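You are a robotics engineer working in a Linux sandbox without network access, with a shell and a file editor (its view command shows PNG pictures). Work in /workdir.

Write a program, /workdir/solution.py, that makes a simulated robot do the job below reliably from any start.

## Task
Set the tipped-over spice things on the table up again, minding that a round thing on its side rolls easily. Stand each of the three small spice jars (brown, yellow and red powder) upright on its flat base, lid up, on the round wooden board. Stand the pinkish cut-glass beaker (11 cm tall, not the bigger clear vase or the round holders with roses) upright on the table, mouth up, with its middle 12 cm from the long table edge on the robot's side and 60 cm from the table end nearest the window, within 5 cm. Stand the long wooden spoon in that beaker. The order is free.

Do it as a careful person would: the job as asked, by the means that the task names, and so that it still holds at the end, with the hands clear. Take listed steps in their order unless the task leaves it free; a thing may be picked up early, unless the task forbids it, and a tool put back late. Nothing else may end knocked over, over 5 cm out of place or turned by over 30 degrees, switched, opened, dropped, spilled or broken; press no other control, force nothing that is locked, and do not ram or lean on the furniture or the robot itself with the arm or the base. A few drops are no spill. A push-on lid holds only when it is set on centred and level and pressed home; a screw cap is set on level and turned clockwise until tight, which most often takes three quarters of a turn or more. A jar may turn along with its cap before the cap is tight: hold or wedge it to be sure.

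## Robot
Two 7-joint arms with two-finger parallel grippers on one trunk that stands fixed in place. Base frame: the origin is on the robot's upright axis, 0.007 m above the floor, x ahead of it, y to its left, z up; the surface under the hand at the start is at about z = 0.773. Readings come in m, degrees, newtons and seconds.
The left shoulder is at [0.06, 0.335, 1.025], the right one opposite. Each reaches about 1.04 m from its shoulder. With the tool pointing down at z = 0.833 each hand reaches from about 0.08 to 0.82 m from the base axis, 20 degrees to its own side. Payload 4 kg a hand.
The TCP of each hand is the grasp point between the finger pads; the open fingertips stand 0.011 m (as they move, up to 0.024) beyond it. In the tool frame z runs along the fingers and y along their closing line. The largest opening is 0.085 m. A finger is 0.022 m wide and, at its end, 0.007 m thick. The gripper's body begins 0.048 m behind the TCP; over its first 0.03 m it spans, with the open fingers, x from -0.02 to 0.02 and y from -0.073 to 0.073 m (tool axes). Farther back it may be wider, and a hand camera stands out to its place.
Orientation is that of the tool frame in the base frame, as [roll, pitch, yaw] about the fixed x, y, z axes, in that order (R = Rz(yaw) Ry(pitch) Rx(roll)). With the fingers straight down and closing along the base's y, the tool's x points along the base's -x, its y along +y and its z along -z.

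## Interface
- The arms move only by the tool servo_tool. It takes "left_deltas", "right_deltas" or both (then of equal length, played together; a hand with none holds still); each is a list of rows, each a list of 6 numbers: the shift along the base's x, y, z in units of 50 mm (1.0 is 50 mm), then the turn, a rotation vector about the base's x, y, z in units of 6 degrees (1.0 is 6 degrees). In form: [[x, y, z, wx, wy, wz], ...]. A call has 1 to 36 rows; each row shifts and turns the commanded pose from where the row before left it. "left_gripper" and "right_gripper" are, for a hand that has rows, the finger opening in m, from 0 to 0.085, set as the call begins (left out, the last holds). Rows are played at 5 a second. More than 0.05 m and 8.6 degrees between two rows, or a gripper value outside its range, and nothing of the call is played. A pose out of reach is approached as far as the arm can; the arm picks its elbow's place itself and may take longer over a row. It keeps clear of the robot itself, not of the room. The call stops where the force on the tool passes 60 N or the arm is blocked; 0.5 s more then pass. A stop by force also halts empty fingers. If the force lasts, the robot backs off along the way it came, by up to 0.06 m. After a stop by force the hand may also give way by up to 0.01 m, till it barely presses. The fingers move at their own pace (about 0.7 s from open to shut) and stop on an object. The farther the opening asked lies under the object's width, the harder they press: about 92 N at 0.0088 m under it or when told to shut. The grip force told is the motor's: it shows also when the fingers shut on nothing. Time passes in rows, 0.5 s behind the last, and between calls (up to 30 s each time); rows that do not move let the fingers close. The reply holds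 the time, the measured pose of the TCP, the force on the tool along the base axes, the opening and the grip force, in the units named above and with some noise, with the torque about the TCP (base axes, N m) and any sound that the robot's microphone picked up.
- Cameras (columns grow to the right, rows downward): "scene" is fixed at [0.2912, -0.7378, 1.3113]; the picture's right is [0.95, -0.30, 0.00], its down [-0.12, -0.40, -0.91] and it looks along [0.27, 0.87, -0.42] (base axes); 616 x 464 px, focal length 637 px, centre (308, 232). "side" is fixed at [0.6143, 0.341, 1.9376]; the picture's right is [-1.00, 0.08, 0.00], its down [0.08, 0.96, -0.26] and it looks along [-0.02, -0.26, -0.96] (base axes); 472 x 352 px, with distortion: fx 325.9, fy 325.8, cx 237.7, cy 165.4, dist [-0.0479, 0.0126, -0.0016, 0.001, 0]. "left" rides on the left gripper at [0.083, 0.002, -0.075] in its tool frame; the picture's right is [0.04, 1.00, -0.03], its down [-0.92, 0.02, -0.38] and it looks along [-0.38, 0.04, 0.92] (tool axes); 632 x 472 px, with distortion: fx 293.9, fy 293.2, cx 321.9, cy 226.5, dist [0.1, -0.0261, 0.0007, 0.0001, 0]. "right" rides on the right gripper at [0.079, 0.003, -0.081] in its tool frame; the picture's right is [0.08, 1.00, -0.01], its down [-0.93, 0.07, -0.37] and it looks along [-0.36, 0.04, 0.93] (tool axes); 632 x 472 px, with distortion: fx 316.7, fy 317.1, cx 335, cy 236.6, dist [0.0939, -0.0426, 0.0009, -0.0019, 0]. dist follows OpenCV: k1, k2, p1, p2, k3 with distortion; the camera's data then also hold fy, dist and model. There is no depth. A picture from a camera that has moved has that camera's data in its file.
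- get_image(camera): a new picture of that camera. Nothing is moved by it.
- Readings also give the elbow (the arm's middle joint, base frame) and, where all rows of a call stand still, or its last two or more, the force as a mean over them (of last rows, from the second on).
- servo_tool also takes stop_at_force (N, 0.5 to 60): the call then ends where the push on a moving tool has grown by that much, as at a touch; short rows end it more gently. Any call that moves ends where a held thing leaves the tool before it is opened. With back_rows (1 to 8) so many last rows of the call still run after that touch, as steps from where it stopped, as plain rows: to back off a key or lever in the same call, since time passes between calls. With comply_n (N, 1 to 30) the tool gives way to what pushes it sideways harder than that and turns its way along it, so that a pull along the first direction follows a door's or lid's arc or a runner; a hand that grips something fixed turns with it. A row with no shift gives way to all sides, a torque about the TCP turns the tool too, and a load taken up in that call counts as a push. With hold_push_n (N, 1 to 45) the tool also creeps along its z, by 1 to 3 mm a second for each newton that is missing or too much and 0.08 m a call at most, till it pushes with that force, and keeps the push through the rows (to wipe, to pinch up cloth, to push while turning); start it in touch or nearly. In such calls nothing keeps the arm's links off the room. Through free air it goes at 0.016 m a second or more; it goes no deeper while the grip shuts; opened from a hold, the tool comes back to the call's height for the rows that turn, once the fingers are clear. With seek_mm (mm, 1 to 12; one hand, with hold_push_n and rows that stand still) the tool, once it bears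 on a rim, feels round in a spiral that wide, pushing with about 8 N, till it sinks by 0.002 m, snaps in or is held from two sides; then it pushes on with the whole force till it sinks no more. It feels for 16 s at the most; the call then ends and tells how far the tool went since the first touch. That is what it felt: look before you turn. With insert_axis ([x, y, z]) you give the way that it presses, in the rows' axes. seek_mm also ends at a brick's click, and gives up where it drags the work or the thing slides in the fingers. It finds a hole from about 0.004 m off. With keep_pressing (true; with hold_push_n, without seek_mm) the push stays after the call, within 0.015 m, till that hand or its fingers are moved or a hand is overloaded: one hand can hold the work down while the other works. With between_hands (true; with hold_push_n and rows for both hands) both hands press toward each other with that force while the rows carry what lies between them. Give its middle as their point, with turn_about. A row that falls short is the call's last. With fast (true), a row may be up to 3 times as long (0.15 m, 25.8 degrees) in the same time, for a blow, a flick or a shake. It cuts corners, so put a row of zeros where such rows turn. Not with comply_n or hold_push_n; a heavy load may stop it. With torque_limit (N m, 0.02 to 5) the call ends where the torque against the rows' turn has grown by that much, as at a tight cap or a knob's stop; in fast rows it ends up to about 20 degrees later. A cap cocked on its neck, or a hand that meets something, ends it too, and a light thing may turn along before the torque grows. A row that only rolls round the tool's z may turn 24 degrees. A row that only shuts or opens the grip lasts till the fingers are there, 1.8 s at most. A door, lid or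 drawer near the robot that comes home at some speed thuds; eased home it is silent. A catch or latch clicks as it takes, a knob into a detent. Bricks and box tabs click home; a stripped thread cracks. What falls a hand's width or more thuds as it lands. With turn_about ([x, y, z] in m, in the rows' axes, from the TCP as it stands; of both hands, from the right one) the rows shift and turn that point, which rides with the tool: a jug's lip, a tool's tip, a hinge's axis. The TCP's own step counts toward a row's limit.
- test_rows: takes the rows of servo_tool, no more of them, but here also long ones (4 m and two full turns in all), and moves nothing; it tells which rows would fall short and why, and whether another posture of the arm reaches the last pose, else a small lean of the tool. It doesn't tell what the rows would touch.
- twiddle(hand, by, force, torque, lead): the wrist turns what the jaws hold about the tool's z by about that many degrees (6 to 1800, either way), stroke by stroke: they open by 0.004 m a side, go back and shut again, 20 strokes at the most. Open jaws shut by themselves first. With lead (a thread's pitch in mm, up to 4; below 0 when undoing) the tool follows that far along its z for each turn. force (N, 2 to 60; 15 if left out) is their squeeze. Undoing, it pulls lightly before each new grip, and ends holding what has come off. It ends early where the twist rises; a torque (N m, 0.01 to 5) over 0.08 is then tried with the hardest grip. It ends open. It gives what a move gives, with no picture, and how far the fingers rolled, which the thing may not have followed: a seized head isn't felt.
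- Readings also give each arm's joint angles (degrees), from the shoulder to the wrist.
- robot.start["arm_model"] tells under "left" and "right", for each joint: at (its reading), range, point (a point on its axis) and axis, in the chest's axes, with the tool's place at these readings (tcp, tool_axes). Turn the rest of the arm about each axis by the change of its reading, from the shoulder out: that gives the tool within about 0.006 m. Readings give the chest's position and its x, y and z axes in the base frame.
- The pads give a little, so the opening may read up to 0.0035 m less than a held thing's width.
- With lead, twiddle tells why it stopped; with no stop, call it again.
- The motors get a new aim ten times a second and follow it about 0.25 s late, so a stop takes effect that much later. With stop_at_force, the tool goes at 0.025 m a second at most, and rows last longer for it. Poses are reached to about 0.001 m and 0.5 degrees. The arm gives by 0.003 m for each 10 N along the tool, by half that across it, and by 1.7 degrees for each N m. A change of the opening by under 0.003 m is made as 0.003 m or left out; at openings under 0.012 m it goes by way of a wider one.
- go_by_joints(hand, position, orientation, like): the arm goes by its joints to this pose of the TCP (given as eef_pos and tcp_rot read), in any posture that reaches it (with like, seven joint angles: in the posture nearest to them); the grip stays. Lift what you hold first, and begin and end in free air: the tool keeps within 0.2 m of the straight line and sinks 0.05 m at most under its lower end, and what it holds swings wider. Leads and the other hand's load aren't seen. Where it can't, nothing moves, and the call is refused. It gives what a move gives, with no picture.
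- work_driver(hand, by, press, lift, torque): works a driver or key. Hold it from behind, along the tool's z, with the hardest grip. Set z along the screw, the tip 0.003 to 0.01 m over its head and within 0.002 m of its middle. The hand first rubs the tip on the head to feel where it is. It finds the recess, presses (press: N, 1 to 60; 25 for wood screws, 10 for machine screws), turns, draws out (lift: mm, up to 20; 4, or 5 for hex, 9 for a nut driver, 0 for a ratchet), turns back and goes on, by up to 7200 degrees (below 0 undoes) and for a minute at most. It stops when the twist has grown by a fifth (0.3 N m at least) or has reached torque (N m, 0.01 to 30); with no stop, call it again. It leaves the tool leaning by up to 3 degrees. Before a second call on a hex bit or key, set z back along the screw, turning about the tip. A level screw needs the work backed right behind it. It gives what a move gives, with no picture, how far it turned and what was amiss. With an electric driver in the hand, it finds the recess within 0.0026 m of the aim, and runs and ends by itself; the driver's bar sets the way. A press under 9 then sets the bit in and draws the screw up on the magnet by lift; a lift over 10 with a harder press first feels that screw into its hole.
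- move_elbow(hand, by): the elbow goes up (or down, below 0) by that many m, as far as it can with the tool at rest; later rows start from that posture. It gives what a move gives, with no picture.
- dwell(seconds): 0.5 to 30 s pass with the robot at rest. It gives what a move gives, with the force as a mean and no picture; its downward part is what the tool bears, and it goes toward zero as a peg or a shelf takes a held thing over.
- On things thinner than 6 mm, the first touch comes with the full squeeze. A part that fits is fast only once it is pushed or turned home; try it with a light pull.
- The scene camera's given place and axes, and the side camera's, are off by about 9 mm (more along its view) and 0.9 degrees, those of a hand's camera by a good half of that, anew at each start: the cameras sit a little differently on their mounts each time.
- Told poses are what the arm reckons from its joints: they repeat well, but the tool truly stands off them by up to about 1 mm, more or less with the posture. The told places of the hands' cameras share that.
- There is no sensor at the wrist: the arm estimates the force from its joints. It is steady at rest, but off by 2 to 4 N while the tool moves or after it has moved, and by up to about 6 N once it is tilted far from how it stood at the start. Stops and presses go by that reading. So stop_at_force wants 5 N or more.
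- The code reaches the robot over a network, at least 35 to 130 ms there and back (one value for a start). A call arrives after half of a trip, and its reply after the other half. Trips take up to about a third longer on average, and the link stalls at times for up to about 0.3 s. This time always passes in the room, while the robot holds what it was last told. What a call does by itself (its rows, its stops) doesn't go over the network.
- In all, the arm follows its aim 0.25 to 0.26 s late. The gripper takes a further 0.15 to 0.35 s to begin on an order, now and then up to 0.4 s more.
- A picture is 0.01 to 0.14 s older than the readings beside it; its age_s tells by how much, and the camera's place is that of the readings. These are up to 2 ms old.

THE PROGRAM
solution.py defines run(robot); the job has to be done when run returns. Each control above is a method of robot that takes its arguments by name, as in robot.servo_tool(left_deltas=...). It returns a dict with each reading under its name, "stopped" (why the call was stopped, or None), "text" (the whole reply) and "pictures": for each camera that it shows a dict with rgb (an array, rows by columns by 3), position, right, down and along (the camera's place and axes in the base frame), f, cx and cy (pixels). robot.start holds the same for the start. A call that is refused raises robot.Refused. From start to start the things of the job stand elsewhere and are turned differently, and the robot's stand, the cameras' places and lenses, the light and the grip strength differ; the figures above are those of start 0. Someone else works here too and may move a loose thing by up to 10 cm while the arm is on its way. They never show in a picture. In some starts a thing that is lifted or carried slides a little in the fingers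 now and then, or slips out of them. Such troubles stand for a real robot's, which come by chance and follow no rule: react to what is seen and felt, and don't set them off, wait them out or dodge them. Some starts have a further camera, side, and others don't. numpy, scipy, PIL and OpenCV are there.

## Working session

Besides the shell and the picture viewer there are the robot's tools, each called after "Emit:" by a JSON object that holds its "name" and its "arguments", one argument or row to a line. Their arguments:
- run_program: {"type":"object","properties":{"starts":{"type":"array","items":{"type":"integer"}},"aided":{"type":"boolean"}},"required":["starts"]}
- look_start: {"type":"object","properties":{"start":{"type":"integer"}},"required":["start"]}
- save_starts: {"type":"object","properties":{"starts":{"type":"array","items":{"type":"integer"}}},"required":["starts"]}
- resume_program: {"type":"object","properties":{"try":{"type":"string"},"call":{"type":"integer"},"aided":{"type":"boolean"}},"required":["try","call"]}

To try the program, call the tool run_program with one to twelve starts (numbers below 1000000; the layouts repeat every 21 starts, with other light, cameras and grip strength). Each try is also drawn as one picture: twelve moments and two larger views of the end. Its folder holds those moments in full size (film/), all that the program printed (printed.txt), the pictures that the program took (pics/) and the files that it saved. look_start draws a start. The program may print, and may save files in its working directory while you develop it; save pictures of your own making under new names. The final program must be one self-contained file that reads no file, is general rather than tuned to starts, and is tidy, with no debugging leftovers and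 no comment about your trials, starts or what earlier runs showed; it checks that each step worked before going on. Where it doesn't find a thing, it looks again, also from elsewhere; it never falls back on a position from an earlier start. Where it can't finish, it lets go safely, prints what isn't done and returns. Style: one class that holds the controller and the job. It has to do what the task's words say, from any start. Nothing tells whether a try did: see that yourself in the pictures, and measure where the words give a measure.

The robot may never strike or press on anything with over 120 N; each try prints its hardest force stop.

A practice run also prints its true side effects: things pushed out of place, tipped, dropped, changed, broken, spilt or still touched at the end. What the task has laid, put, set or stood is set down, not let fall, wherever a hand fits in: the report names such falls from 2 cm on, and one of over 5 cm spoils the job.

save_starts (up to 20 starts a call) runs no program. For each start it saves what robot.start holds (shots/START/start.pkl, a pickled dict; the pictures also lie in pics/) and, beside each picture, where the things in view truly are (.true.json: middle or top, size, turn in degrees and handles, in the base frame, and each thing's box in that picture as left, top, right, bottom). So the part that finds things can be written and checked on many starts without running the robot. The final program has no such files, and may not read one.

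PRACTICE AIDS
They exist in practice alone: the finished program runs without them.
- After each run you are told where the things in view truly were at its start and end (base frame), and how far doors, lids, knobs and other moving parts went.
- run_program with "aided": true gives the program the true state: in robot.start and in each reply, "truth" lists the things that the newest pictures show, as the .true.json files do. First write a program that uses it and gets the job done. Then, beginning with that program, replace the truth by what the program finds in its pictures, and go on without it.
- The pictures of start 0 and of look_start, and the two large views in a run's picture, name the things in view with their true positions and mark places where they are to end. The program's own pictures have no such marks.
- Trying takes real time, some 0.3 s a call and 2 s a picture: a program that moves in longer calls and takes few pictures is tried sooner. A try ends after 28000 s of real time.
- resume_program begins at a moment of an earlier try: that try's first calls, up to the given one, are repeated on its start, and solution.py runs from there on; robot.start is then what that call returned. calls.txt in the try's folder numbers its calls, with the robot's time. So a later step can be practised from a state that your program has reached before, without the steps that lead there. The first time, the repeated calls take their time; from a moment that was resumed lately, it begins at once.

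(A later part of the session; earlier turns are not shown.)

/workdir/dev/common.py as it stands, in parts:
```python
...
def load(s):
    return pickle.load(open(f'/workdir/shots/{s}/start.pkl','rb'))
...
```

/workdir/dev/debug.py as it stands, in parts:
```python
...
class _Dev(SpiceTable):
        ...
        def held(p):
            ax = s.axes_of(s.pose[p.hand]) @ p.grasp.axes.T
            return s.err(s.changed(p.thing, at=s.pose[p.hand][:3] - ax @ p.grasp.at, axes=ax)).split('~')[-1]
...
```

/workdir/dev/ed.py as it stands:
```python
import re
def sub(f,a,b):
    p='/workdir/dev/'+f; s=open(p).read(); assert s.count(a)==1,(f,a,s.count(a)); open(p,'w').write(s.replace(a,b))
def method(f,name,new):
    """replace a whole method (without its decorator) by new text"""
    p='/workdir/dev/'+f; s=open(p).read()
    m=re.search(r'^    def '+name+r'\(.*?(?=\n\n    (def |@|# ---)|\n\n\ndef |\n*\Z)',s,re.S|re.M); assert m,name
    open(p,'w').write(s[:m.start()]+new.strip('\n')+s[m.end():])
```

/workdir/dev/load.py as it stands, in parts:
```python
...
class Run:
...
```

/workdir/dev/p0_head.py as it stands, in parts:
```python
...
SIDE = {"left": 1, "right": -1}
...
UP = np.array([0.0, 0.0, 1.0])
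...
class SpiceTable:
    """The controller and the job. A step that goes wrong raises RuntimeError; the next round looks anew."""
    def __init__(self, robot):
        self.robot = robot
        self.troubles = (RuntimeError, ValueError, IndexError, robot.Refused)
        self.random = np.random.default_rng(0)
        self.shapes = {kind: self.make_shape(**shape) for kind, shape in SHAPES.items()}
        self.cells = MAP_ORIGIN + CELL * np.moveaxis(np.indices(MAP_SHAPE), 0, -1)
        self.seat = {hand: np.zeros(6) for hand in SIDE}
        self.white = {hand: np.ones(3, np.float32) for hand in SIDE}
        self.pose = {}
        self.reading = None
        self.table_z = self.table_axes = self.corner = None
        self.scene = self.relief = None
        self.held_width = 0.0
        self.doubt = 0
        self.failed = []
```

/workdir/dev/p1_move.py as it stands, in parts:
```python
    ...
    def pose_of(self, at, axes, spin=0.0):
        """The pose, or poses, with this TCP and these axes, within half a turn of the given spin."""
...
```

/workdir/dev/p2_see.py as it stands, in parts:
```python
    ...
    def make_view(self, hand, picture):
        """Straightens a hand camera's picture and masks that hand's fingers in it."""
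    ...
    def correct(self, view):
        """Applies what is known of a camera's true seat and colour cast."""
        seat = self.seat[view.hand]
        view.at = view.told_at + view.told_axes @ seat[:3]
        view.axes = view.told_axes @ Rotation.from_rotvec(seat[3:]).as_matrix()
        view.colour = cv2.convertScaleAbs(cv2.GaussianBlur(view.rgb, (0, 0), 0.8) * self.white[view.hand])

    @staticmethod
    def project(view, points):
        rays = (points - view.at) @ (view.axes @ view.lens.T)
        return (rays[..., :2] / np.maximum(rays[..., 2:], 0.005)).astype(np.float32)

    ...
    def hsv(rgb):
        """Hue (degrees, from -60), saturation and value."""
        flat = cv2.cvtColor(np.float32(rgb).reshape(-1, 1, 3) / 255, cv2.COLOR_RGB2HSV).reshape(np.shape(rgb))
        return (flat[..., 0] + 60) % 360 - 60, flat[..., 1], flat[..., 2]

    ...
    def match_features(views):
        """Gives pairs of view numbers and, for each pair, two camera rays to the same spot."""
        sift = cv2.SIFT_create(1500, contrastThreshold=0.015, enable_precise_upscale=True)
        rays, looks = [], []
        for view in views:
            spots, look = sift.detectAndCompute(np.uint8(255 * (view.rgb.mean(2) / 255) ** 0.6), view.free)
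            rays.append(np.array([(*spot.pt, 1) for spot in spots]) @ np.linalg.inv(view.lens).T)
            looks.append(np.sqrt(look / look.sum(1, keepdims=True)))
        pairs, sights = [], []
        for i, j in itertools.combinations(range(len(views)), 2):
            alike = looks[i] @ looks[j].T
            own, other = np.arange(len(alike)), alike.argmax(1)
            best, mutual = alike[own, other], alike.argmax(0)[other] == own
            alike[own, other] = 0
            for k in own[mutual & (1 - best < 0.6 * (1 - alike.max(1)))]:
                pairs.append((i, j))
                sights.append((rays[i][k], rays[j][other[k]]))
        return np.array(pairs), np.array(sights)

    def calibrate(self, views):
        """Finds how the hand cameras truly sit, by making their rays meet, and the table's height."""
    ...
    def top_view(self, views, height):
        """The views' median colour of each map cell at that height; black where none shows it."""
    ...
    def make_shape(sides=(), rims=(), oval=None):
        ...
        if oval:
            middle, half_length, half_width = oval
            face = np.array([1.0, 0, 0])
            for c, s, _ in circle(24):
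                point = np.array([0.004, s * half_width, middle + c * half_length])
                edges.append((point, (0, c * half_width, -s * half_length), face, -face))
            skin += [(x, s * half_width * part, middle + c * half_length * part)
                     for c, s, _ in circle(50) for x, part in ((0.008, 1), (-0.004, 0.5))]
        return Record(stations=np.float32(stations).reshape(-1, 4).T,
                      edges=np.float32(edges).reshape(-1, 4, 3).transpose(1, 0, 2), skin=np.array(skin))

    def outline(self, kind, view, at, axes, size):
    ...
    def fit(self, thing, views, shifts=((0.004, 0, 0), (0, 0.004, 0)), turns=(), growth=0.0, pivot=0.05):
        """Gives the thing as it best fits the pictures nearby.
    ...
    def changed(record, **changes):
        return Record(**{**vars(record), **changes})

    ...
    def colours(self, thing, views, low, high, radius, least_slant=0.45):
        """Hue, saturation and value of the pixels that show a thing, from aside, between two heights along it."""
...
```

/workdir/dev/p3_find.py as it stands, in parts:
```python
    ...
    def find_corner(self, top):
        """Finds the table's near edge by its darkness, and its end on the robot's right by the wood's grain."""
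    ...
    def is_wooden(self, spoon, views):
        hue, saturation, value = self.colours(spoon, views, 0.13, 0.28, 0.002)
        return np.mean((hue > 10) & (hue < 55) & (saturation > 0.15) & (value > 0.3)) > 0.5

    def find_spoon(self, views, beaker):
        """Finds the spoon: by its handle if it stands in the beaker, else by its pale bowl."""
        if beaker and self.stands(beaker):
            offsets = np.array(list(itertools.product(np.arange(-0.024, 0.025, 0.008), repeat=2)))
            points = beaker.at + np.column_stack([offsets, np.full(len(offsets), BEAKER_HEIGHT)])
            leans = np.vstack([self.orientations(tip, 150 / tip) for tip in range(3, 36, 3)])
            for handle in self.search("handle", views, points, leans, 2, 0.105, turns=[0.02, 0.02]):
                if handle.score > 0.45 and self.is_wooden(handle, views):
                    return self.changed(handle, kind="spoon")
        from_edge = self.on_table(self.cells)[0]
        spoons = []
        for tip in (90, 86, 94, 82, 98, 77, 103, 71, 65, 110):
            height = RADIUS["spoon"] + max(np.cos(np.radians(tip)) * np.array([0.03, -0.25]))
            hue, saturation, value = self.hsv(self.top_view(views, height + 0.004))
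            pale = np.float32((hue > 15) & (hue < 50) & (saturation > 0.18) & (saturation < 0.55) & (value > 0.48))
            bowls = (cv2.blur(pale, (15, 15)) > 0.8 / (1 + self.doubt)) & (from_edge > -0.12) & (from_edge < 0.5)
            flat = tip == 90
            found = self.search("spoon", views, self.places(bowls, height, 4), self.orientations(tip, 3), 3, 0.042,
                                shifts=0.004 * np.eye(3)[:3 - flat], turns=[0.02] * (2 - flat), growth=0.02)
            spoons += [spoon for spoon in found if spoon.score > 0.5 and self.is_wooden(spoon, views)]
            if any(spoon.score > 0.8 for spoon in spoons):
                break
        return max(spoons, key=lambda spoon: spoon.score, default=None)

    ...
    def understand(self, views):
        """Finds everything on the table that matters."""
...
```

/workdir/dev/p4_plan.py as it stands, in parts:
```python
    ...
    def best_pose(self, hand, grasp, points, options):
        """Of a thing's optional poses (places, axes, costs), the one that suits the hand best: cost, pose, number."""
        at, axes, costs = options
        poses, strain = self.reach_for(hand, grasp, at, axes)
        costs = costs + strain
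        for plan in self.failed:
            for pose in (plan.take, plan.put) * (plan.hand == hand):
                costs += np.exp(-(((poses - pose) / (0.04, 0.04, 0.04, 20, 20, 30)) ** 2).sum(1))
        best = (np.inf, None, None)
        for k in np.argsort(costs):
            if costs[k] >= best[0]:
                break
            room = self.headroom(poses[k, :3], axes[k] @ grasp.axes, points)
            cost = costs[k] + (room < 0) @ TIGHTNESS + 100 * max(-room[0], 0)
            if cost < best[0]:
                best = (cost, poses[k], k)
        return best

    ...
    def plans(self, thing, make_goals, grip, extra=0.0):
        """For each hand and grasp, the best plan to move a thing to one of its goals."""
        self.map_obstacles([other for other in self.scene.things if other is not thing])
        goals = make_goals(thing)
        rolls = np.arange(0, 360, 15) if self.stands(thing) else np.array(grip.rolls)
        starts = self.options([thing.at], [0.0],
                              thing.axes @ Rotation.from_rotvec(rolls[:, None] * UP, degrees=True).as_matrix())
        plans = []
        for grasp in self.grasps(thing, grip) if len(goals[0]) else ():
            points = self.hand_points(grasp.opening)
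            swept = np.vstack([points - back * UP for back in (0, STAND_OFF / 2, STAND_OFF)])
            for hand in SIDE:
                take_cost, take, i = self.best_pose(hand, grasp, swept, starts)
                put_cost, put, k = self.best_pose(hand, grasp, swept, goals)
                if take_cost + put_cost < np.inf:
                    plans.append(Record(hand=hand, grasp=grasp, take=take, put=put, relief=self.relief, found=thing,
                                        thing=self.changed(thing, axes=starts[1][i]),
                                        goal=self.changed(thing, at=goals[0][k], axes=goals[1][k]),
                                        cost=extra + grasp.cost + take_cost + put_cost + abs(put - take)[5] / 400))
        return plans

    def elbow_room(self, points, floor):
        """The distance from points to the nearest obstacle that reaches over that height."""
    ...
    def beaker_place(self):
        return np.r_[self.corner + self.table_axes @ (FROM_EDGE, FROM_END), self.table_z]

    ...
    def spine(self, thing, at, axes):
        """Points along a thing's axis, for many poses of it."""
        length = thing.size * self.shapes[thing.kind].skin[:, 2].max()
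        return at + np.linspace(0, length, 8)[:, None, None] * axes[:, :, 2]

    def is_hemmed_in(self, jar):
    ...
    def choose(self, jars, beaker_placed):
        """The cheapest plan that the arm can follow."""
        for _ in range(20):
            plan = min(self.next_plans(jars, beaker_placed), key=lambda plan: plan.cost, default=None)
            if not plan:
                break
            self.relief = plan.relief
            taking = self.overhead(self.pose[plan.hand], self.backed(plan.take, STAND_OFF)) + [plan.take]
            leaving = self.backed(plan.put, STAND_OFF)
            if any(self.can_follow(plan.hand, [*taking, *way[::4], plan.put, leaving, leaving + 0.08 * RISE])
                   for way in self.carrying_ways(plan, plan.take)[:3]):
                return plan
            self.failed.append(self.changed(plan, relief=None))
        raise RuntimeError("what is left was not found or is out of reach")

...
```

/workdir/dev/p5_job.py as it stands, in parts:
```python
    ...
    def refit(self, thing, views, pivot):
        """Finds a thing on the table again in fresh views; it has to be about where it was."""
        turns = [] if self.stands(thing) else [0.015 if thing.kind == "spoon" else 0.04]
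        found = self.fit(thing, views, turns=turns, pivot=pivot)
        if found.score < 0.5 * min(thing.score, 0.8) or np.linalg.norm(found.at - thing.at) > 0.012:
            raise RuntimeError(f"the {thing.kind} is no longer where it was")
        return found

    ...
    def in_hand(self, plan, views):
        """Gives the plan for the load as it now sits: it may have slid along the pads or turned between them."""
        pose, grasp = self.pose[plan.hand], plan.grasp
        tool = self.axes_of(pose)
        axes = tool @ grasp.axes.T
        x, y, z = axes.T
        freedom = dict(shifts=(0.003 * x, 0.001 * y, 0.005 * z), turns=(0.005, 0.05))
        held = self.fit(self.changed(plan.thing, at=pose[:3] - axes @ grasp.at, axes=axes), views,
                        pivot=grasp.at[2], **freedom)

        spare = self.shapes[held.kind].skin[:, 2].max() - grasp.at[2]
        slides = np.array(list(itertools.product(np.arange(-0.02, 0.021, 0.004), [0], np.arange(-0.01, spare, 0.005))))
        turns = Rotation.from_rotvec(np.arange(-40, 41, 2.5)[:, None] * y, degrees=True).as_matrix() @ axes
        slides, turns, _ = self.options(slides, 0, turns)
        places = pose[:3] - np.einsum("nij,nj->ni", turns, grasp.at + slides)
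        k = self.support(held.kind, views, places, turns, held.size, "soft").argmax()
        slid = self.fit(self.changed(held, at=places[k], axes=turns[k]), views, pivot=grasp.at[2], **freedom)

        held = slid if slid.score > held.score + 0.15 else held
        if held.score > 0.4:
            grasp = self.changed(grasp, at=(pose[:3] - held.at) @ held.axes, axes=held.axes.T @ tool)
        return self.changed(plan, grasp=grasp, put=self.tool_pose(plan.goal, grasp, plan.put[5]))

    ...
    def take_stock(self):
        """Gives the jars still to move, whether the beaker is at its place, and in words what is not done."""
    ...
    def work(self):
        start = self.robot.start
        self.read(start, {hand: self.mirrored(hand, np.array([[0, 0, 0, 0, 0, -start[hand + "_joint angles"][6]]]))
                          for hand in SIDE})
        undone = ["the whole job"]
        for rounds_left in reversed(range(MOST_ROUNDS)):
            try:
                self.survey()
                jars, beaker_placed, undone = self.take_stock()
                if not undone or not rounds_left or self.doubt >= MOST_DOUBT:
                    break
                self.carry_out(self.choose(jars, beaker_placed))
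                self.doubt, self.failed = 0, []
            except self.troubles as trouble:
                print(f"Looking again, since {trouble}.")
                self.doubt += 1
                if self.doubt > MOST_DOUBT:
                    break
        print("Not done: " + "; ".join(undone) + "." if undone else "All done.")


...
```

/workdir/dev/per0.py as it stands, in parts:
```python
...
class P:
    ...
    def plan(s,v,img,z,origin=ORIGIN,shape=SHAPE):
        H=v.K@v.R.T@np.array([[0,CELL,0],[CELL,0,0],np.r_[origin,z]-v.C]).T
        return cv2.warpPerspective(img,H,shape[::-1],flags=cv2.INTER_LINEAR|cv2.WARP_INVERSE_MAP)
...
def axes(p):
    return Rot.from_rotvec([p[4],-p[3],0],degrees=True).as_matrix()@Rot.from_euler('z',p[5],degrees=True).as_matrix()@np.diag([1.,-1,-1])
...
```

View /tmp/a.png

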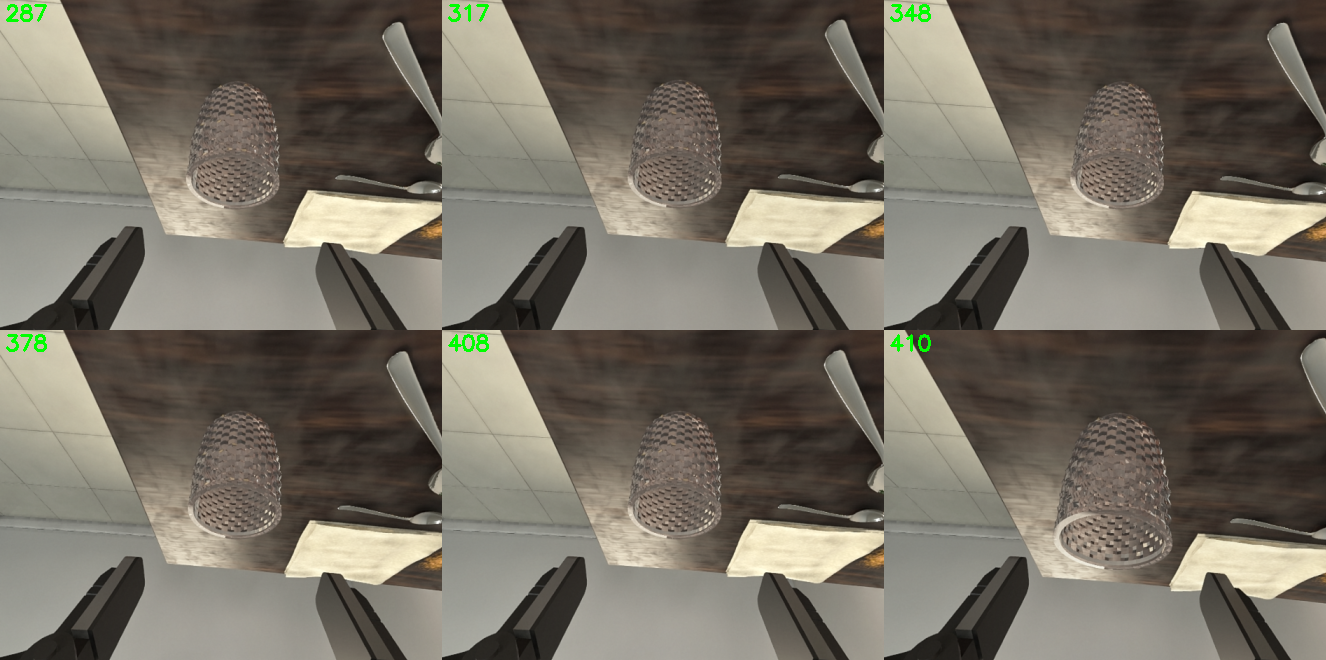

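Emit:
{"name": "save_starts", "arguments": {
  "starts": [100,101,102,103,104,105,106,107,108,109,110,111]
}}

```text
shots/100: start.pkl, pics/000_scene.true.json, pics/000_right.true.json, pics/000_left.true.json, pics/000_side.true.json
shots/101: start.pkl, pics/000_scene.true.json, pics/000_right.true.json, pics/000_left.true.json, pics/000_side.true.json
shots/102: start.pkl, pics/000_scene.true.json, pics/000_right.true.json, pics/000_left.true.json, pics/000_side.true.json
shots/103: start.pkl, pics/000_scene.true.json, pics/000_right.true.json, pics/000_left.true.json, pics/000_side.true.json
shots/104: start.pkl, pics/000_scene.true.json, pics/000_right.true.json, pics/000_left.true.json, pics/000_side.true.json
shots/105: start.pkl, pics/000_scene.true.json, pics/000_right.true.json, pics/000_left.true.json, pics/000_side.true.json
shots/106: start.pkl, pics/000_scene.true.json, pics/000_right.true.json, pics/000_left.true.json, pics/000_side.true.json
shots/107: start.pkl, pics/000_scene.true.json, pics/000_right.true.json, pics/000_left.true.json, pics/000_side.true.json
shots/108: start.pkl, pics/000_scene.true.json, pics/000_right.true.json, pics/000_left.true.json, pics/000_side.true.json
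shots/109: start.pkl, pics/000_scene.true.json, pics/000_right.true.json, pics/000_left.true.json, pics/000_side.true.json
shots/110: start.pkl, pics/000_scene.true.json, pics/000_right.true.json, pics/000_left.true.json, pics/000_side.true.json
shots/111: start.pkl, pics/000_scene.true.json, pics/000_right.true.json, pics/000_left.true.json, pics/000_side.true.json
```

```bash
cd /workdir && cat runs/016_start106/printed.txt | cut -c1-100; grep -h "^REFIT" runs/00[789]*/dbg.txt runs/011*/dbg.txt | grep failed | cut -c1-260; echo; for k in jar beaker spoon; do echo $k; grep -h "^REFIT [0-9]* $k" runs/00[789]*/dbg.txt runs/011*/dbg.txt | grep -o "sc[0-9.]*" | sort | head -12 | tr '\n' ' '; echo; done;  grep -h "^REFIT [0-9]* spoon" runs/00[89]*/dbg.txt runs/011*/dbg.txt | grep -o "spoon \[[-0-9 ]*\] moved.*" | tr '\n' ';'
```

```text
Looking again, since the arm was stopped: stopped in row 4 (left hand): the held thing left the tool
Looking again, since the spoon is no longer where it was.
Looking again, since the arm was stopped: stopped in row 5 (left hand): the held thing left the tool
Looking again, since the spoon is no longer where it was.
Looking again, since the spoon is no longer where it was.
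Looking again, since the spoon is no longer where it was.
Looking again, since the spoon is no longer where it was.
Not done: standing the spoon in the beaker.
REFIT failed 64 beaker [0.578 0.018 0.828] ax[0. 0. 1.] sz1.00 sc0.12 ~cut glass beaker [-24 -66   0] was beaker [0.58  0.024 0.828] ax[0. 0. 1.] sz1.00 sc0.71 ~cut glass beaker [-22 -60   0]
REFIT failed 79 beaker [ 0.664 -0.303  0.832] ax[0. 0. 1.] sz1.02 sc0.22 ~cut glass beaker [ 31 -62   1] was beaker [ 0.662 -0.289  0.832] ax[0. 0. 1.] sz1.02 sc0.69 ~cut glass beaker [ 28 -49   1]
REFIT failed 97 spoon [0.593 0.317 0.782] ax[-0.02  1.    0.  ] sz1.02 sc0.03 ~wooden spoon [34 69 -2] was spoon [0.595 0.315 0.782] ax[-0.05  1.    0.  ] sz1.02 sc1.02 ~wooden spoon [37 67 -2]
REFIT failed 53 beaker [ 0.741 -0.184  0.843] ax[0. 0. 1.] sz1.02 sc0.21 ~cut glass beaker [58 20  0] was beaker [ 0.736 -0.188  0.843] ax[0. 0. 1.] sz1.02 sc0.69 ~cut glass beaker [54 17  0]
REFIT failed 131 beaker [ 0.564 -0.554  0.813] ax[-0.94 -0.34  0.  ] sz0.94 sc0.49 ~cut glass beaker [ 5 -2  4] was beaker [ 0.555 -0.553  0.813] ax[-0.91 -0.42  0.  ] sz0.94 sc0.57 ~cut glass beaker [-3 -1  4]
REFIT failed 88 beaker [ 0.688 -0.207  0.828] ax[0. 0. 1.] sz0.97 sc0.13 ~cut glass beaker [41 38  0] was beaker [ 0.707 -0.194  0.828] ax[0. 0. 1.] sz0.97 sc0.74 ~cut glass beaker [61 51  0]
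REFIT failed 217 beaker [ 0.606 -0.44   0.838] ax[0. 0. 1.] sz1.02 sc0.12 ~cut glass beaker [-50 -23   1] was beaker [ 0.61  -0.438  0.838] ax[0. 0. 1.] sz1.02 sc0.70 ~cut glass beaker [-47 -22   1]
REFIT failed 102 beaker [ 0.552 -0.431  0.825] ax[0. 0. 1.] sz1.02 sc0.29 ~cut glass beaker [ 2 -1  0] was beaker [ 0.55  -0.43   0.825] ax[0. 0. 1.] sz1.02 sc0.62 ~cut glass beaker [1 0 0]
REFIT failed 113 beaker [ 0.55  -0.431  0.825] ax[0. 0. 1.] sz1.02 sc0.28 ~cut glass beaker [ 1 -2  0] was beaker [ 0.55  -0.43   0.825] ax[0. 0. 1.] sz1.02 sc0.60 ~cut glass beaker [1 0 0]

jar
sc0.54 sc0.54 sc0.55 sc0.59 sc0.59 sc0.61 sc0.65 sc0.67 sc0.68 sc0.69 sc0.69 sc0.69 
beaker
sc0.25 sc0.32 sc0.34 sc0.35 sc0.35 sc0.36 sc0.39 sc0.40 sc0.41 sc0.41 sc0.42 sc0.43 
spoon
sc0.83 sc0.85 sc0.87 sc0.89 sc0.90 sc0.90 sc0.90 sc0.90 sc0.91 sc0.91 sc0.92 sc0.92 
spoon [ 0  0 -1] moved [-1  0  0];spoon [-3 -1 -1] moved [-3  0  0];spoon [ 0 -1  0] moved [1 0 0];spoon [0 0 0] moved [0 1 0];spoon [0 0 0] moved [0 1 0];spoon [0 0 0] moved [0 0 0];spoon [-1  1 -1] moved [0 0 0];spoon [-1  3 -1] moved [0 1 0];spoon [-1  0  0] moved [0 0 0];spoon [0 0 0] moved [0 0 0];spoon [ 0 -1 -2] moved [0 0 0];spoon [ 0 -1 -2] moved [0 0 0];spoon [ 0  1 -2] moved [0 0 0];spoon [ 0  1 -2] moved [0 0 0];spoon [-1  2 -1] moved [0 1 0];spoon [-1  2 -1] moved [0 0 0];spoon [ 0  0 -1] moved [0 0 0];spoon [-2  2 -1] moved [-3  2  0];spoon [ 0 -2 -3] moved [1 0 0];spoon [ 0 -2 -3] moved [0 0 0];spoon [ 1  3 -1] moved [1 0 0];spoon [ 2  7 -1] moved [0 4 0];spoon [1 0 0] moved [0 0 0];spoon [0 0 0] moved [0 0 0];spoon [ 1 -1 -2] moved [0 0 0];spoon [ 1 -2 -2] moved [0 0 0];spoon [ 1 -2 -2] moved [0 0 0];spoon [ 1 -2 -1] moved [1 0 0];spoon [ 1 -2 -1] moved [-1  0  0];spoon [ 0 -2 -2] moved [ 0 -1  0];spoon [ 0 -3 -2] moved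 [0 0 0];spoon [ 0 -2 -2] moved [0 0 0];spoon [ 0 -3 -2] moved [ 0 -1  0];spoon [ 0 -2  0] moved [ 2 -1  0];spoon [ 0 -1  0] moved [-1  0  0];spoon [-1  1 -2] moved [-1  0  0];spoon [-1  1 -2] moved [0 0 0];spoon [-1 -1 -2] moved [ 0 -1  0];spoon [-2 -2 -2] moved [ 0 -1  0];spoon [ 0  1 -1] moved [0 1 0];spoon [ 0  0 -1] moved [ 0 -1  0];spoon [ 1  2 -2] moved [0 0 0];spoon [ 2  4 -2] moved [0 1 0];spoon [ 1 -2 -2] moved [ 0 -2  0];spoon [ 1 -3 -2] moved [0 0 0];spoon [ 0  1 -2] moved [0 0 0];spoon [ 0  0 -2] moved [ 0 -1  0];spoon [ 0  0 -2] moved [0 0 0];spoon [ 0  0 -2] moved [0 0 0];spoon [ 0  0 -2] moved [-1  0  0];spoon [ 0  0 -2] moved [0 0 0];spoon [ 0  1 -2] moved [0 0 0];spoon [ 0  0 -2] moved [0 0 0];spoon [ 0  0 -2] moved [0 0 0];spoon [ 0  0 -2] moved [0 0 0];spoon [ 0  0 -2] moved [0 0 0];spoon [ 0  0 -2] moved [0 0 0];spoon [-1  1 -2] moved [0 0 0];spoon [-1  0 -2] moved [0 0 0];spoon [ 0  0 -1] moved [1 0 0];spoon [ 0  0 -1] moved [0 0 0];spoon [-2  2 -1] moved [0 2 0];spoon [-2  2 -1] moved [0 0 0];spoon [ 0 -1 -1] moved [0 0 0];spoon [ 0 -2 -1] moved [0 0 0];spoon [ 0  0 -2] moved [-1  0  0];spoon [ 0  0 -2] moved [0 0 0];spoon [ 0  0 -2] moved [-1  0  0];spoon [ 0  0 -2] moved [0 0 0];spoon [ 3 -4 -3] moved [ 1 -3  0];spoon [ 4 -5 -3] moved [ 0 -1  0];spoon [-1 -4 -3] moved [-1 -2  0];spoon [-1 -5 -3] moved [ 0 -1  0];
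```

```bash
cd /workdir && sed -n 252,272p runs/016_start106/calls.txt | tr '\n' ';'; echo; sed -n 326,346p runs/016_start106/calls.txt | tr '\n' ';'; cat >> dev/load.py <<'E'
import json
class Raw:
    """a run of the clean build: views are rebuilt from the pictures' files"""
    def __init__(s,name):
        s.d=f'/workdir/runs/{name}/pics/'; st=pickle.load(open(f"/workdir/shots/{name.split('start')[1]}/start.pkl",'rb'))
        s.j=j=SpiceTable(Record(Refused=KeyError)); s.mount={}
        for h in SIDE:
            p=st['pictures'][h]; C=Rotation.from_matrix(np.column_stack([p[k] for k in ('right','down','along')])).as_matrix()
            T=Rotation.from_euler('xyz',st[h+'_tcp_rot'],degrees=True).as_matrix()
            s.mount[h]=(C.T@(np.array(st[h+'_eef_pos'])-p['position']),C.T@T)
        s.files={int(os.path.basename(f).split('_')[0]):f for f in glob.glob(s.d+'*.png') if '/000_' not in f}; s.nos=sorted(s.files)
        V=s.views(s.nos[:12]); j.calibrate(V); j.find_corner(j.top_view(V,0))
    def view(s,n,w=0.085):
        f=s.files[n]; h=f.split('_')[-1][:-4]; p=json.load(open(f[:-3]+'json')); p['rgb']=cv2.imread(f)[...,::-1]
        C=Rotation.from_matrix(np.column_stack([p[k] for k in ('right','down','along')])).as_matrix()
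        s.j.pose[h]=s.j.pose_of(p['position']+C@s.mount[h][0],C@s.mount[h][1]); s.j.reading={h+'_gripper_width':w}
        return s.j.make_view(h,p)
    def views(s,ns): return [s.view(n) for n in ns]
    def survey(s,before):
        k=s.nos.index(before); s.j.understand(s.views(s.nos[k-10:k])); return s.j.scene
E
cat > dev/t20.py <<'E'
from load import *
r=Raw('016_start106'); j=r.j
for n,m in ((342,344),(420,None),(449,None)):
    sp=r.survey(n).spoon; print(n,sp.at,sp.axes[:,2],sp.size,sp.score)
    for k in (n,m):
        if k:
            v=r.view(k,0.036)
            for _ in range(3):
                try: f=j.refit(sp,[v],0.2); print('  ',k,np.int32(1000*(f.at-sp.at)@sp.axes),round(f.score,2))
                except RuntimeError: f=j.fit(sp,[v],turns=[0.015],pivot=0.2); print('   FAIL',k,np.int32(1000*(f.at-sp.at)@sp.axes),round(f.score,2))
r=Raw('016_start103'); j=r.j
for n,m in ((287,None),(408,410)):
    sp=r.survey(n).beaker; print(n,sp.at,sp.size,sp.score)
    for k in (n,m):
        if k:
            v=r.view(k)
            for _ in range(3):
                try: f=j.refit(sp,[v],0.1); print('  ',k,np.int32(1000*(f.at-sp.at)@sp.axes),round(f.score,2))
                except RuntimeError: f=j.fit(sp,[v],pivot=0.1); print('   FAIL',k,np.int32(1000*(f.at-sp.at)@sp.axes),round(f.score,2))
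E
cd dev; python t20.py
```

```text
252 419.6 s get_image;253 419.8 s get_image;254 421.5 s servo_tool;255 426.3 s go_by_joints;256 427.9 s servo_tool;257 432.7 s go_by_joints;258 439.5 s test_rows;259 439.6 s test_rows;260 441.1 s servo_tool;261 446.7 s servo_tool;262 446.9 s get_image;263 449.6 s servo_tool;264 449.8 s get_image;265 452.6 s servo_tool;266 455.2 s servo_tool;267 455.5 s test_rows;268 456.8 s servo_tool;269 458.5 s dwell;270 460.7 s servo_tool;271 463.4 s servo_tool;272 466.1 s servo_tool;
326 568.8 s servo_tool;327 574.1 s go_by_joints;328 591.1 s test_rows;329 591.2 s test_rows;330 592.7 s servo_tool;331 601.1 s servo_tool;332 603.4 s servo_tool;333 603.6 s get_image;334 606.3 s servo_tool;335 606.5 s get_image;336 609.3 s servo_tool;337 611.6 s servo_tool;338 611.8 s test_rows;339 613.3 s servo_tool;340 614.6 s servo_tool;341 616.2 s dwell;342 618.5 s servo_tool;343 621.1 s servo_tool;344 623.6 s servo_tool;345 639.0 s go_by_joints;346 640.9 s servo_tool;342 [0.638 0.48  0.786] [-0.982 -0.188  0.   ] 0.9976228298296305 1.0053974633916238
   342 [0 0 4] 0.99
   342 [0 0 4] 0.99
   342 [0 0 4] 0.99
   FAIL 344 [0 0 0] 0.0
   FAIL 344 [0 0 0] 0.0
   FAIL 344 [0 0 0] 0.0
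420 [0.631 0.474 0.786] [-0.981 -0.193  0.   ] 1.0155722874361521 0.9658961887615117
   FAIL 420 [0 0 0] 0.0
   FAIL 420 [0 0 0] 0.0
   FAIL 420 [0 0 0] 0.0
449 [0.631 0.473 0.786] [-0.981 -0.192  0.   ] 1.0107574492846683 0.9780296719983721
   FAIL 449 [0 0 0] 0.0
   FAIL 449 [0 0 0] 0.0
   FAIL 449 [0 0 0] 0.0
287 [ 0.522 -0.431  0.77 ] 1.0078805301674059 0.5753240118936739
   FAIL 287 [2 0 0] 0.26
   FAIL 287 [2 0 0] 0.25
   FAIL 287 [0 0 0] 0.23
408 [ 0.522 -0.43   0.77 ] 1.0097790148329582 0.5177197748494471
   FAIL 408 [1 0 0] 0.24
   FAIL 408 [1 0 0] 0.24
   FAIL 408 [ 1 -1  0] 0.24
   410 [1 0 0] 0.31
   410 [1 0 0] 0.31
   410 [1 0 0] 0.31
```

```bash
cd /workdir && python - <<'E'
import sys; sys.path.insert(0,'dev')
from ed import *
sub('p2_see.py','''        for view in views:
            pixels = self.project(view, at + 0.05 * axes[:, :, 2])
            framed = np.flatnonzero((abs(pixels - view.lens[:2, 2]) < 1.3 * view.lens[:2, 2]).all(1))
''','''        ends = np.array([at + along * axes[:, :, 2] for along in (0.05, self.shapes[kind].length - 0.05)])
        for view in views:
            centre = view.lens[:2, 2]
            framed = np.flatnonzero((abs(self.project(view, ends) - centre) < 1.3 * centre).all(2).any(0))
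''')
sub('p2_see.py','''        return Record(stations=np.float32(stations).reshape(-1, 4).T,
                      edges=np.float32(edges).reshape(-1, 4, 3).transpose(1, 0, 2), skin=np.array(skin))
''','''        return Record(stations=np.float32(stations).reshape(-1, 4).T, length=np.max(skin, 0)[2],
                      edges=np.float32(edges).reshape(-1, 4, 3).transpose(1, 0, 2), skin=np.array(skin))
''')
sub('p4_plan.py','''        length = thing.size * self.shapes[thing.kind].skin[:, 2].max()
        return at + np.linspace(0, length, 8)[:, None, None] * axes[:, :, 2]
''','''        return at + np.linspace(0, thing.size * self.shapes[thing.kind].length, 8)[:, None, None] * axes[:, :, 2]
''')
sub('p5_job.py','self.shapes[held.kind].skin[:, 2].max()','self.shapes[held.kind].length')
sub('p5_job.py','''        if found.score < 0.5 * min(thing.score, 0.8) or np.linalg.norm(found.at - thing.at) > 0.012:
''','''        least = min(thing.score, 0.8) * (0.5 - 0.08 * min(self.doubt, 2))
        if found.score < least or np.linalg.norm(found.at - thing.at) > 0.012:
''')
sub('p5_job.py','''            self.failed.append(self.changed(plan, relief=None))
''','')
sub('p5_job.py','self.doubt, self.failed = 0, []','self.doubt, self.tried = 0, []')
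sub('p0_head.py','self.failed = []','self.tried = []')
sub('p4_plan.py','for plan in self.failed:','for plan in self.tried:')
sub('p4_plan.py','''                return plan
            self.failed.append(self.changed(plan, relief=None))
''','''                return plan
''')
sub('p4_plan.py','''            self.relief = plan.relief
''','''            self.tried.append(self.changed(plan, relief=None))
            self.relief = plan.relief
''')
sub('p4_plan.py','''"""The cheapest plan that the arm can follow."""''','''"""The cheapest plan that the arm can follow; poses that were tried in vain cost more."""''')
E
cd dev; python t20.py; cat > t21.py <<'E'
from load import *
for name in sys.argv[1:]:
    r=Raw(name); j=r.j; N=r.nos; k=2
    pos=[json.load(open(r.files[n][:-3]+'json'))['position'] for n in N]
    for k in range(2,len(N)-9):
        if all(np.linalg.norm(np.subtract(pos[k+i],pos[2+i])[:2])<0.07 for i in range(10)):
            j.understand(r.views(N[k:k+10])); s=j.scene
            print(name,N[k],'|'.join(f"{t.kind} {t.at} z{t.axes[2,2]:.1f} {t.score:.2f}" for t in s.things if t.kind not in('bowl','cup')), j.take_stock()[2])
E
python t21.py 016_start108; grep -n -B8 -A3 dwell ../runs/016_start111/calls.txt | tr '\n' ';'
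```

```text
342 [0.638 0.48  0.786] [-0.982 -0.188  0.   ] 0.9976228298296305 1.0053974633916238
   342 [ 0  0 -5] 1.04
   342 [ 0  0 -2] 1.04
   342 [ 0  0 -6] 1.05
   344 [ 0  0 -7] 1.04
   344 [ 0  0 -6] 1.04
   344 [ 0  0 -7] 1.04
420 [0.631 0.474 0.786] [-0.981 -0.192  0.   ] 1.0184996965060296 0.9663302890060941
   420 [ 0  0 -6] 1.04
   420 [ 0  0 -7] 1.04
   420 [ 0  0 -6] 1.04
449 [0.631 0.473 0.786] [-0.982 -0.191  0.   ] 1.0119614075402033 0.9778449022515459
   449 [ 0  0 -5] 1.04
   449 [ 0  0 -4] 1.04
   449 [ 0  0 -5] 1.04
287 [ 0.522 -0.431  0.77 ] 1.0078805301674059 0.5753240118936739
   FAIL 287 [2 0 0] 0.26
   FAIL 287 [2 0 0] 0.25
   FAIL 287 [0 0 0] 0.23
408 [ 0.522 -0.43   0.77 ] 1.0097790148329582 0.5177197748494471
   FAIL 408 [1 0 0] 0.24
   FAIL 408 [1 0 0] 0.24
   FAIL 408 [ 1 -1  0] 0.24
   410 [1 0 0] 0.31
   410 [1 0 0] 0.31
   410 [1 0 0] 0.31
016_start108 10 jar [ 0.627 -0.173  0.801] z0.0 0.88|jar [0.672 0.034 0.782] z1.0 0.86|jar [ 0.617 -0.079  0.801] z0.0 0.84|beaker [ 0.626 -0.31   0.78 ] z1.0 0.73 ['standing 3 of the jars on the board', 'standing the beaker at its place', 'standing the spoon in the beaker']
016_start108 73 jar [ 0.628 -0.173  0.801] z0.0 0.89|jar [ 0.617 -0.079  0.801] z0.0 0.85|jar [0.769 0.022 0.804] z1.0 0.78|beaker [ 0.626 -0.311  0.78 ] z1.0 0.74|spoon [0.414 0.025 0.797] z-0.0 0.73 ['standing 2 of the jars on the board', 'standing the beaker at its place', 'standing the spoon in the beaker']
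016_start108 141 jar [ 0.627 -0.173  0.801] z0.0 0.88|jar [ 0.725 -0.054  0.804] z1.0 0.86|jar [0.769 0.021 0.804] z1.0 0.70|beaker [ 0.626 -0.311  0.78 ] z1.0 0.73|spoon [0.419 0.036 0.796] z-0.0 0.86 ['standing 1 of the jars on the board', 'standing the beaker at its place', 'standing the spoon in the beaker']
016_start108 207 jar [ 0.725 -0.054  0.804] z1.0 0.87|jar [ 0.742 -0.147  0.804] z1.0 0.85|jar [0.77  0.021 0.804] z1.0 0.70|beaker [ 0.626 -0.311  0.78 ] z1.0 0.73 ['standing the beaker at its place', 'standing the spoon in the beaker']
016_start108 255 jar [ 0.725 -0.054  0.804] z1.0 0.88|jar [ 0.742 -0.147  0.803] z1.0 0.85|jar [0.769 0.022 0.804] z1.0 0.73|beaker [ 0.523 -0.234  0.78 ] z1.0 0.79 ['standing the beaker at its place', 'standing the spoon in the beaker']
016_start108 302 jar [ 0.725 -0.054  0.804] z1.0 0.87|jar [ 0.742 -0.147  0.803] z1.0 0.85|jar [0.769 0.021 0.804] z1.0 0.70|beaker [ 0.483 -0.204  0.78 ] z1.0 0.72 ['standing the spoon in the beaker']
016_start108 326 jar [ 0.725 -0.054  0.804] z1.0 0.87|jar [ 0.742 -0.147  0.804] z1.0 0.85|jar [0.769 0.021 0.803] z1.0 0.71|beaker [ 0.483 -0.204  0.78 ] z1.0 0.73|spoon [0.419 0.047 0.842] z-0.2 0.54 ['standing the spoon in the beaker']
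016_start108 407 jar [ 0.742 -0.147  0.804] z1.0 0.88|jar [ 0.725 -0.054  0.804] z1.0 0.88|jar [0.769 0.022 0.804] z1.0 0.73|beaker [ 0.483 -0.204  0.78 ] z1.0 0.71|spoon [ 0.469 -0.187  0.797] z0.9 0.81 []
138-138 206.0 s servo_tool;139-139 210.7 s go_by_joints;140-140 216.8 s test_rows;141-141 216.8 s test_rows;142-142 218.8 s servo_tool;143-143 226.9 s servo_tool;144-144 227.0 s get_image;145-145 229.0 s servo_tool;146:146 230.6 s dwell;147-147 232.1 s servo_tool;148-148 234.7 s servo_tool;149-149 237.0 s servo_tool;
```

```bash
cd /workdir/dev && cat > t22.py <<'E'
from load import *
r=Raw('016_start108'); j=r.j; N=r.nos; k=N.index(302); V=r.views(N[k:k+10])
a=np.radians(-133); z=-np.array([np.cos(a),np.sin(a),0]); ax=np.column_stack([UP,np.cross(z,UP),z])
t=j.fit(Record(kind='spoon',at=np.array([0.518,0.141,j.table_z+0.006])-0.148*z,axes=ax,size=1.0),V,turns=[0.02],growth=0.02)
print(t.at,t.score,j.is_wooden(t,V),[np.percentile(x,[10,50,90]) for x in j.colours(t,V,0.13,0.28,0.002)],[np.percentile(x,[10,50,90]) for x in j.colours(t,V,0.02,0.06,0.012)],j.white)
top=j.top_view(V,0.01); hue,saturation,value=j.hsv(top)
pale=np.float32((hue > 15) & (hue < 50) & (saturation > 0.18) & (saturation < 0.55) & (value > 0.48))
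ims=[cv2.resize(V[i].rgb,None,fx=.7,fy=.7,interpolation=cv2.INTER_AREA) for i in (0,1,6)]
row=np.hstack([top[:300,300:900],np.uint8(255*pale[:300,300:900,None]).repeat(3,2)]); row=np.pad(row,((0,0),(0,ims[0].shape[1]*3-1200),(0,0)))
cv2.imwrite('/tmp/a.png',np.vstack([np.hstack(ims),row])[...,::-1])
E
python t22.py
```

```text
[0.414 0.033 0.786] 0.9866777953077951 True [array([30.   , 33.   , 45.821]), array([0.2  , 0.284, 0.403]), array([0.748, 0.875, 0.918])] [array([ 50.283,  76.049, 101.25 ]), array([0.122, 0.17 , 0.231]), array([0.894, 0.953, 1.   ])] {'left': array([0.916, 1.039, 1.057]), 'right': array([0.898, 0.98 , 1.156])}
```

View /tmp/a.png

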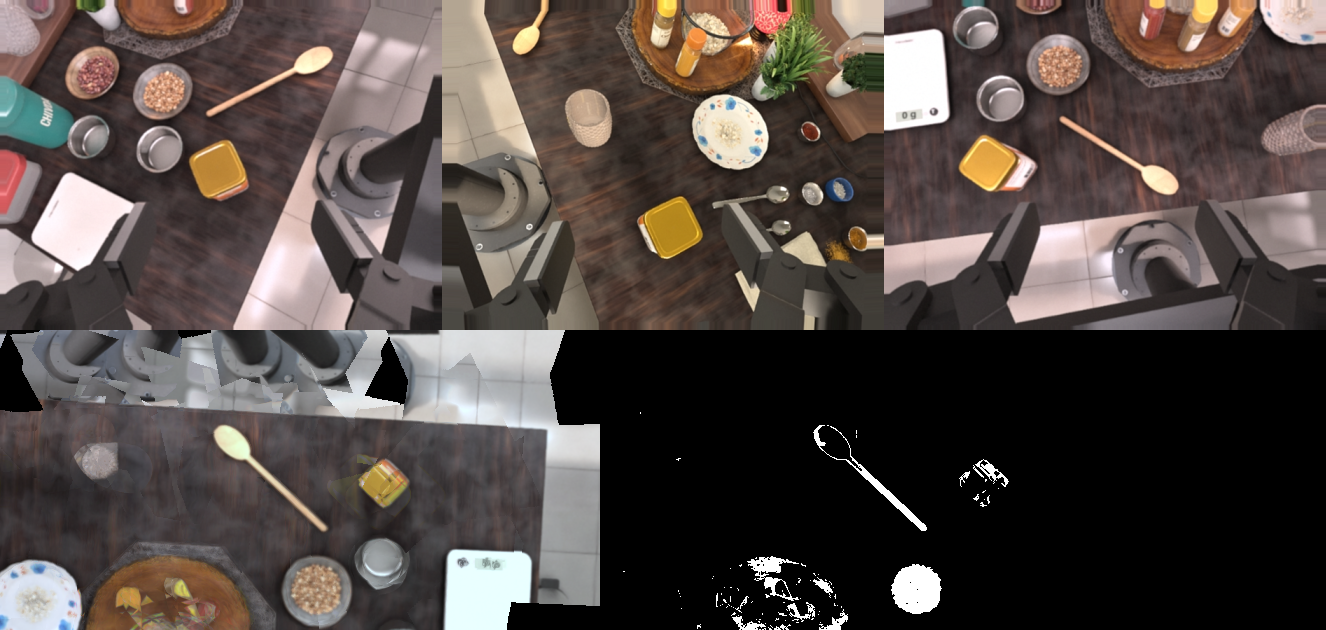

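```bash
cd /workdir && python - <<'E'
import sys; sys.path.insert(0,'dev')
from ed import *
sub('p2_see.py','''        """Applies what is known of a camera's true seat and colour cast."""''','''        """Applies what is known of a camera's true seat and colour cast; what is overexposed stays so."""''')
sub('p2_see.py','''        view.colour = cv2.convertScaleAbs(cv2.GaussianBlur(view.rgb, (0, 0), 0.8) * self.white[view.hand])
''','''        smooth = cv2.GaussianBlur(view.rgb, (0, 0), 0.8)
        view.colour = np.maximum(cv2.convertScaleAbs(smooth * self.white[view.hand]), smooth * (smooth > 244))
''')
sub('p3_find.py','''            pale = np.float32((hue > 15) & (hue < 50) & (saturation > 0.18) & (saturation < 0.55) & (value > 0.48))
            bowls = (cv2.blur(pale, (15, 15)) > 0.8 / (1 + self.doubt)) & (from_edge > -0.12) & (from_edge < 0.5)
''','''            pale = np.float32((saturation < 0.55) & (value > 0.42))
            pale *= (hue > 15) & (hue < 62) & (saturation > 0.18) | (cv2.blur(pale, (51, 51)) < 0.45)
            bowls = (cv2.blur(pale, (15, 15)) > 0.8 / (1 + self.doubt)) & (from_edge > -0.12) & (from_edge < 0.5)
''')
sub('p3_find.py','''        return np.mean((hue > 10) & (hue < 55) & (saturation > 0.15) & (value > 0.3)) > 0.5
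''','''        tinted = saturation > np.where(value > 0.95, 0.06, 0.15)
        return np.mean((hue > 10) & (hue < 65) & tinted & (value > 0.3)) > 0.5
''')
E
cat dev/t14.py; cd dev; time python t21.py 016_start108 | grep -o "spoon \[.*" | cut -c1-60
```

```text
# re-run perception (and optionally the planner) on logged surveys: run[:first view no]
from load import *
from multiprocessing import Pool
cv2.setNumThreads(1)
PLAN='-p' in sys.argv
def one(a):
    n,*nos=a.split(':'); r=Run(n); j=r.j; out=[]; j.can_follow=lambda *a:True
    for e in [e for e in r.events if e[0]=='survey' and (not nos or str(e[1][0]) in nos)]:
        V=r.views(e[1]); T=V[-1].truth; t0=time.time(); j.understand(V); S=j.scene; bad=[]
        for name,t in T.items():
            k='jar' if name in('cumin jar','turmeric jar','paprika jar') else 'beaker' if 'beaker' in name else 'spoon' if name=='wooden spoon' else None
            if not k: continue
            d=min([(np.linalg.norm(x.at+x.axes[:,2]*x.size*{'jar':0.0515,'beaker':0.0555,'spoon':0.148}[k]-t['centre']),round(x.score,2)) for x in S.things if x.kind==k],default=(9,0))
            if d[0]>(0.007 if k!='spoon' else 0.02): bad.append((name,t['centre'],t['tilt'],round(d[0],3),d[1]))
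        if bad: out.append(f'{n}:{e[1][0]} BAD {bad}')
        if S.beaker and not j.stands(S.beaker): out.append(f"{n}:{e[1][0]} lying {S.beaker.axes[:,2]} {S.beaker.score:.2f}")
        if PLAN:
            jars,placed,undone=j.take_stock()
            for h in SIDE: j.pose[h]=j.station(h,STATIONS[0])
            if undone:
                try: p=j.choose(jars,placed); out.append(f'{n}:{e[1][0]} {p.thing.kind} {p.hand} {p.cost:.1f} g{p.grasp.at} {p.take} {p.put} {time.time()-t0:.0f}s')
                except RuntimeError as x: out.append(f'{n}:{e[1][0]} {x}')
    return out
if __name__=='__main__':
    with Pool(2) as p:
        for o in p.imap(one,[a for a in sys.argv[1:] if a!='-p']):
            for l in o: print(l.replace('np.float64',''),flush=True)
spoon [0.414 0.033 0.786] z0.0 0.98 ['standing 3 of the jars
spoon [0.415 0.033 0.786] z0.0 0.99 ['standing 2 of the jars
spoon [0.415 0.033 0.786] z0.0 0.99 ['standing 1 of the jars
spoon [0.414 0.033 0.786] z0.0 0.98 ['standing the beaker at
spoon [0.414 0.033 0.786] z0.0 0.99 ['standing the beaker at
spoon [0.415 0.033 0.786] z0.0 0.99 ['standing the spoon in 
spoon [0.415 0.032 0.786] z0.0 1.01 ['standing the spoon in 
spoon [ 0.468 -0.188  0.797] z0.9 0.81 []
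real	0m57.374s
user	0m59.597s
sys	0m0.828s
```

```bash
cd /workdir/dev && cat > t23.py <<'E'
# photometric stress: gain / cast / blur / grain on recorded pictures, whole pipeline from calibration on
from load import *
from multiprocessing import Pool
cv2.setNumThreads(1)
def one(a):
    n,gain=a; r=Run(n); j=r.j; out=[]; rng=np.random.default_rng(len(n)+int(n.split('start')[1]))
    cast={h:gain*(1+0.04*rng.normal(size=3)) for h in SIDE}; mv=j.make_view
    def make(hand,p):
        p=dict(p); p['rgb']=np.uint8(np.clip(p['rgb']*cast[hand]+rng.normal(size=p['rgb'].shape)*1.5,0,255)); return mv(hand,p)
    j.make_view=make; old=j.beaker_place()
    j.seat={h:np.zeros(6) for h in SIDE}; j.white={h:np.ones(3,np.float32) for h in SIDE}
    S_=[e for e in r.events if e[0]=='survey']
    try:
        V=r.views(range(12)); j.calibrate(V); j.find_corner(j.top_view(V,0))
        if np.linalg.norm(j.beaker_place()-old)>0.008: out.append(f'{n} x{gain} place {j.beaker_place()-old}')
        for e in (S_[0],S_[-1]):
            V=r.views(e[1]); T=V[-1].truth; j.understand(V); S=j.scene; bad=[]
            for name,t in T.items():
                k='jar' if name in('cumin jar','turmeric jar','paprika jar') else 'beaker' if 'beaker' in name else 'spoon' if name=='wooden spoon' else None
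                if not k: continue
                d=min([(np.linalg.norm(x.at+x.axes[:,2]*x.size*{'jar':0.0515,'beaker':0.0555,'spoon':0.148}[k]-t['centre']),round(x.score,2)) for x in S.things if x.kind==k],default=(9,0))
                if d[0]>(0.007 if k!='spoon' else 0.02): bad.append((name,t['centre'],t['tilt'],round(d[0],3),d[1]))
            if bad: out.append(f'{n}:{e[1][0]} x{gain} BAD {bad}')
    except RuntimeError as x: out.append(f'{n} x{gain} {x}')
    return out
if __name__=='__main__':
    with Pool(2) as p:
        for o in p.imap(one,[(a,g) for a in sys.argv[1:] for g in (1.25,0.75)]):
            for l in o: print(l.replace('np.float64',''),flush=True)
E
time python t23.py $(cd ../runs; ls -d 008* 009*)
```

```text
008_start13 x1.25 place [0.001 0.008 0.   ]
008_start13 x0.75 place [0.   0.01 0.  ]
009_start19 x1.25 place [-0.     0.022  0.   ]
009_start19 x0.75 place [-0.     0.024  0.   ]
real	8m24.239s
user	16m26.964s
sys	0m1.924s
```

```bash
cd /workdir && ls runs/016_start111/pics | grep png | tr '\n' ' ' | cut -c500-1300; python - <<'E'
import cv2,numpy as np,glob,os,json
F=sorted(glob.glob('runs/016_start111/pics/*.png')); N=[int(os.path.basename(f)[:3]) for f in F]
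S=[f for f,n in zip(F,N) if n-1 not in N and n+1 not in N and 140<n<190]
print(S)
for f in S: print(json.load(open(f[:-3]+'json')))
cv2.imwrite('/tmp/a.png',np.hstack([cv2.resize(cv2.imread(f),None,fx=.7,fy=.7,interpolation=cv2.INTER_AREA) for f in S[:3]]))
E
```

```text
108_right.png 118_left.png 119_right.png 121_left.png 122_right.png 124_left.png 125_right.png 127_left.png 128_right.png 130_left.png 131_right.png 133_left.png 134_right.png 147_left.png 148_right.png 150_left.png 151_right.png 153_left.png 154_right.png 157_left.png 158_right.png 160_left.png 161_right.png 172_right.png 184_left.png 185_right.png 187_left.png 188_right.png 190_left.png 191_right.png 193_left.png 194_right.png 197_left.png 198_right.png 208_right.png 210_right.png 225_left.png 226_right.png 229_left.png 230_right.png 232_left.png 233_right.png 235_left.png 236_right.png 238_left.png 239_right.png 250_left.png 251_right.png 253_left.png 254_right.png 257_left.png 258_right.png 260_left.png 261_right.png 263_left.png 264_right.png 274_right.png 276_right.png 292_left.png 29
['runs/016_start111/pics/172_right.png']
{'position': [0.5378, -0.2832, 0.8861], 'right': [-0.6533, 0.7568, -0.0218], 'down': [0.3144, 0.2975, 0.9015], 'along': [0.6887, 0.5821, -0.4323], 'f': 335.3, 'cx': 325.0, 'cy': 244.7, 'fy': 333.9, 'dist': [0.1, -0.0285, 0.001, -0.0005, 0], 'model': 'radial', 'age_s': 0.047}
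```

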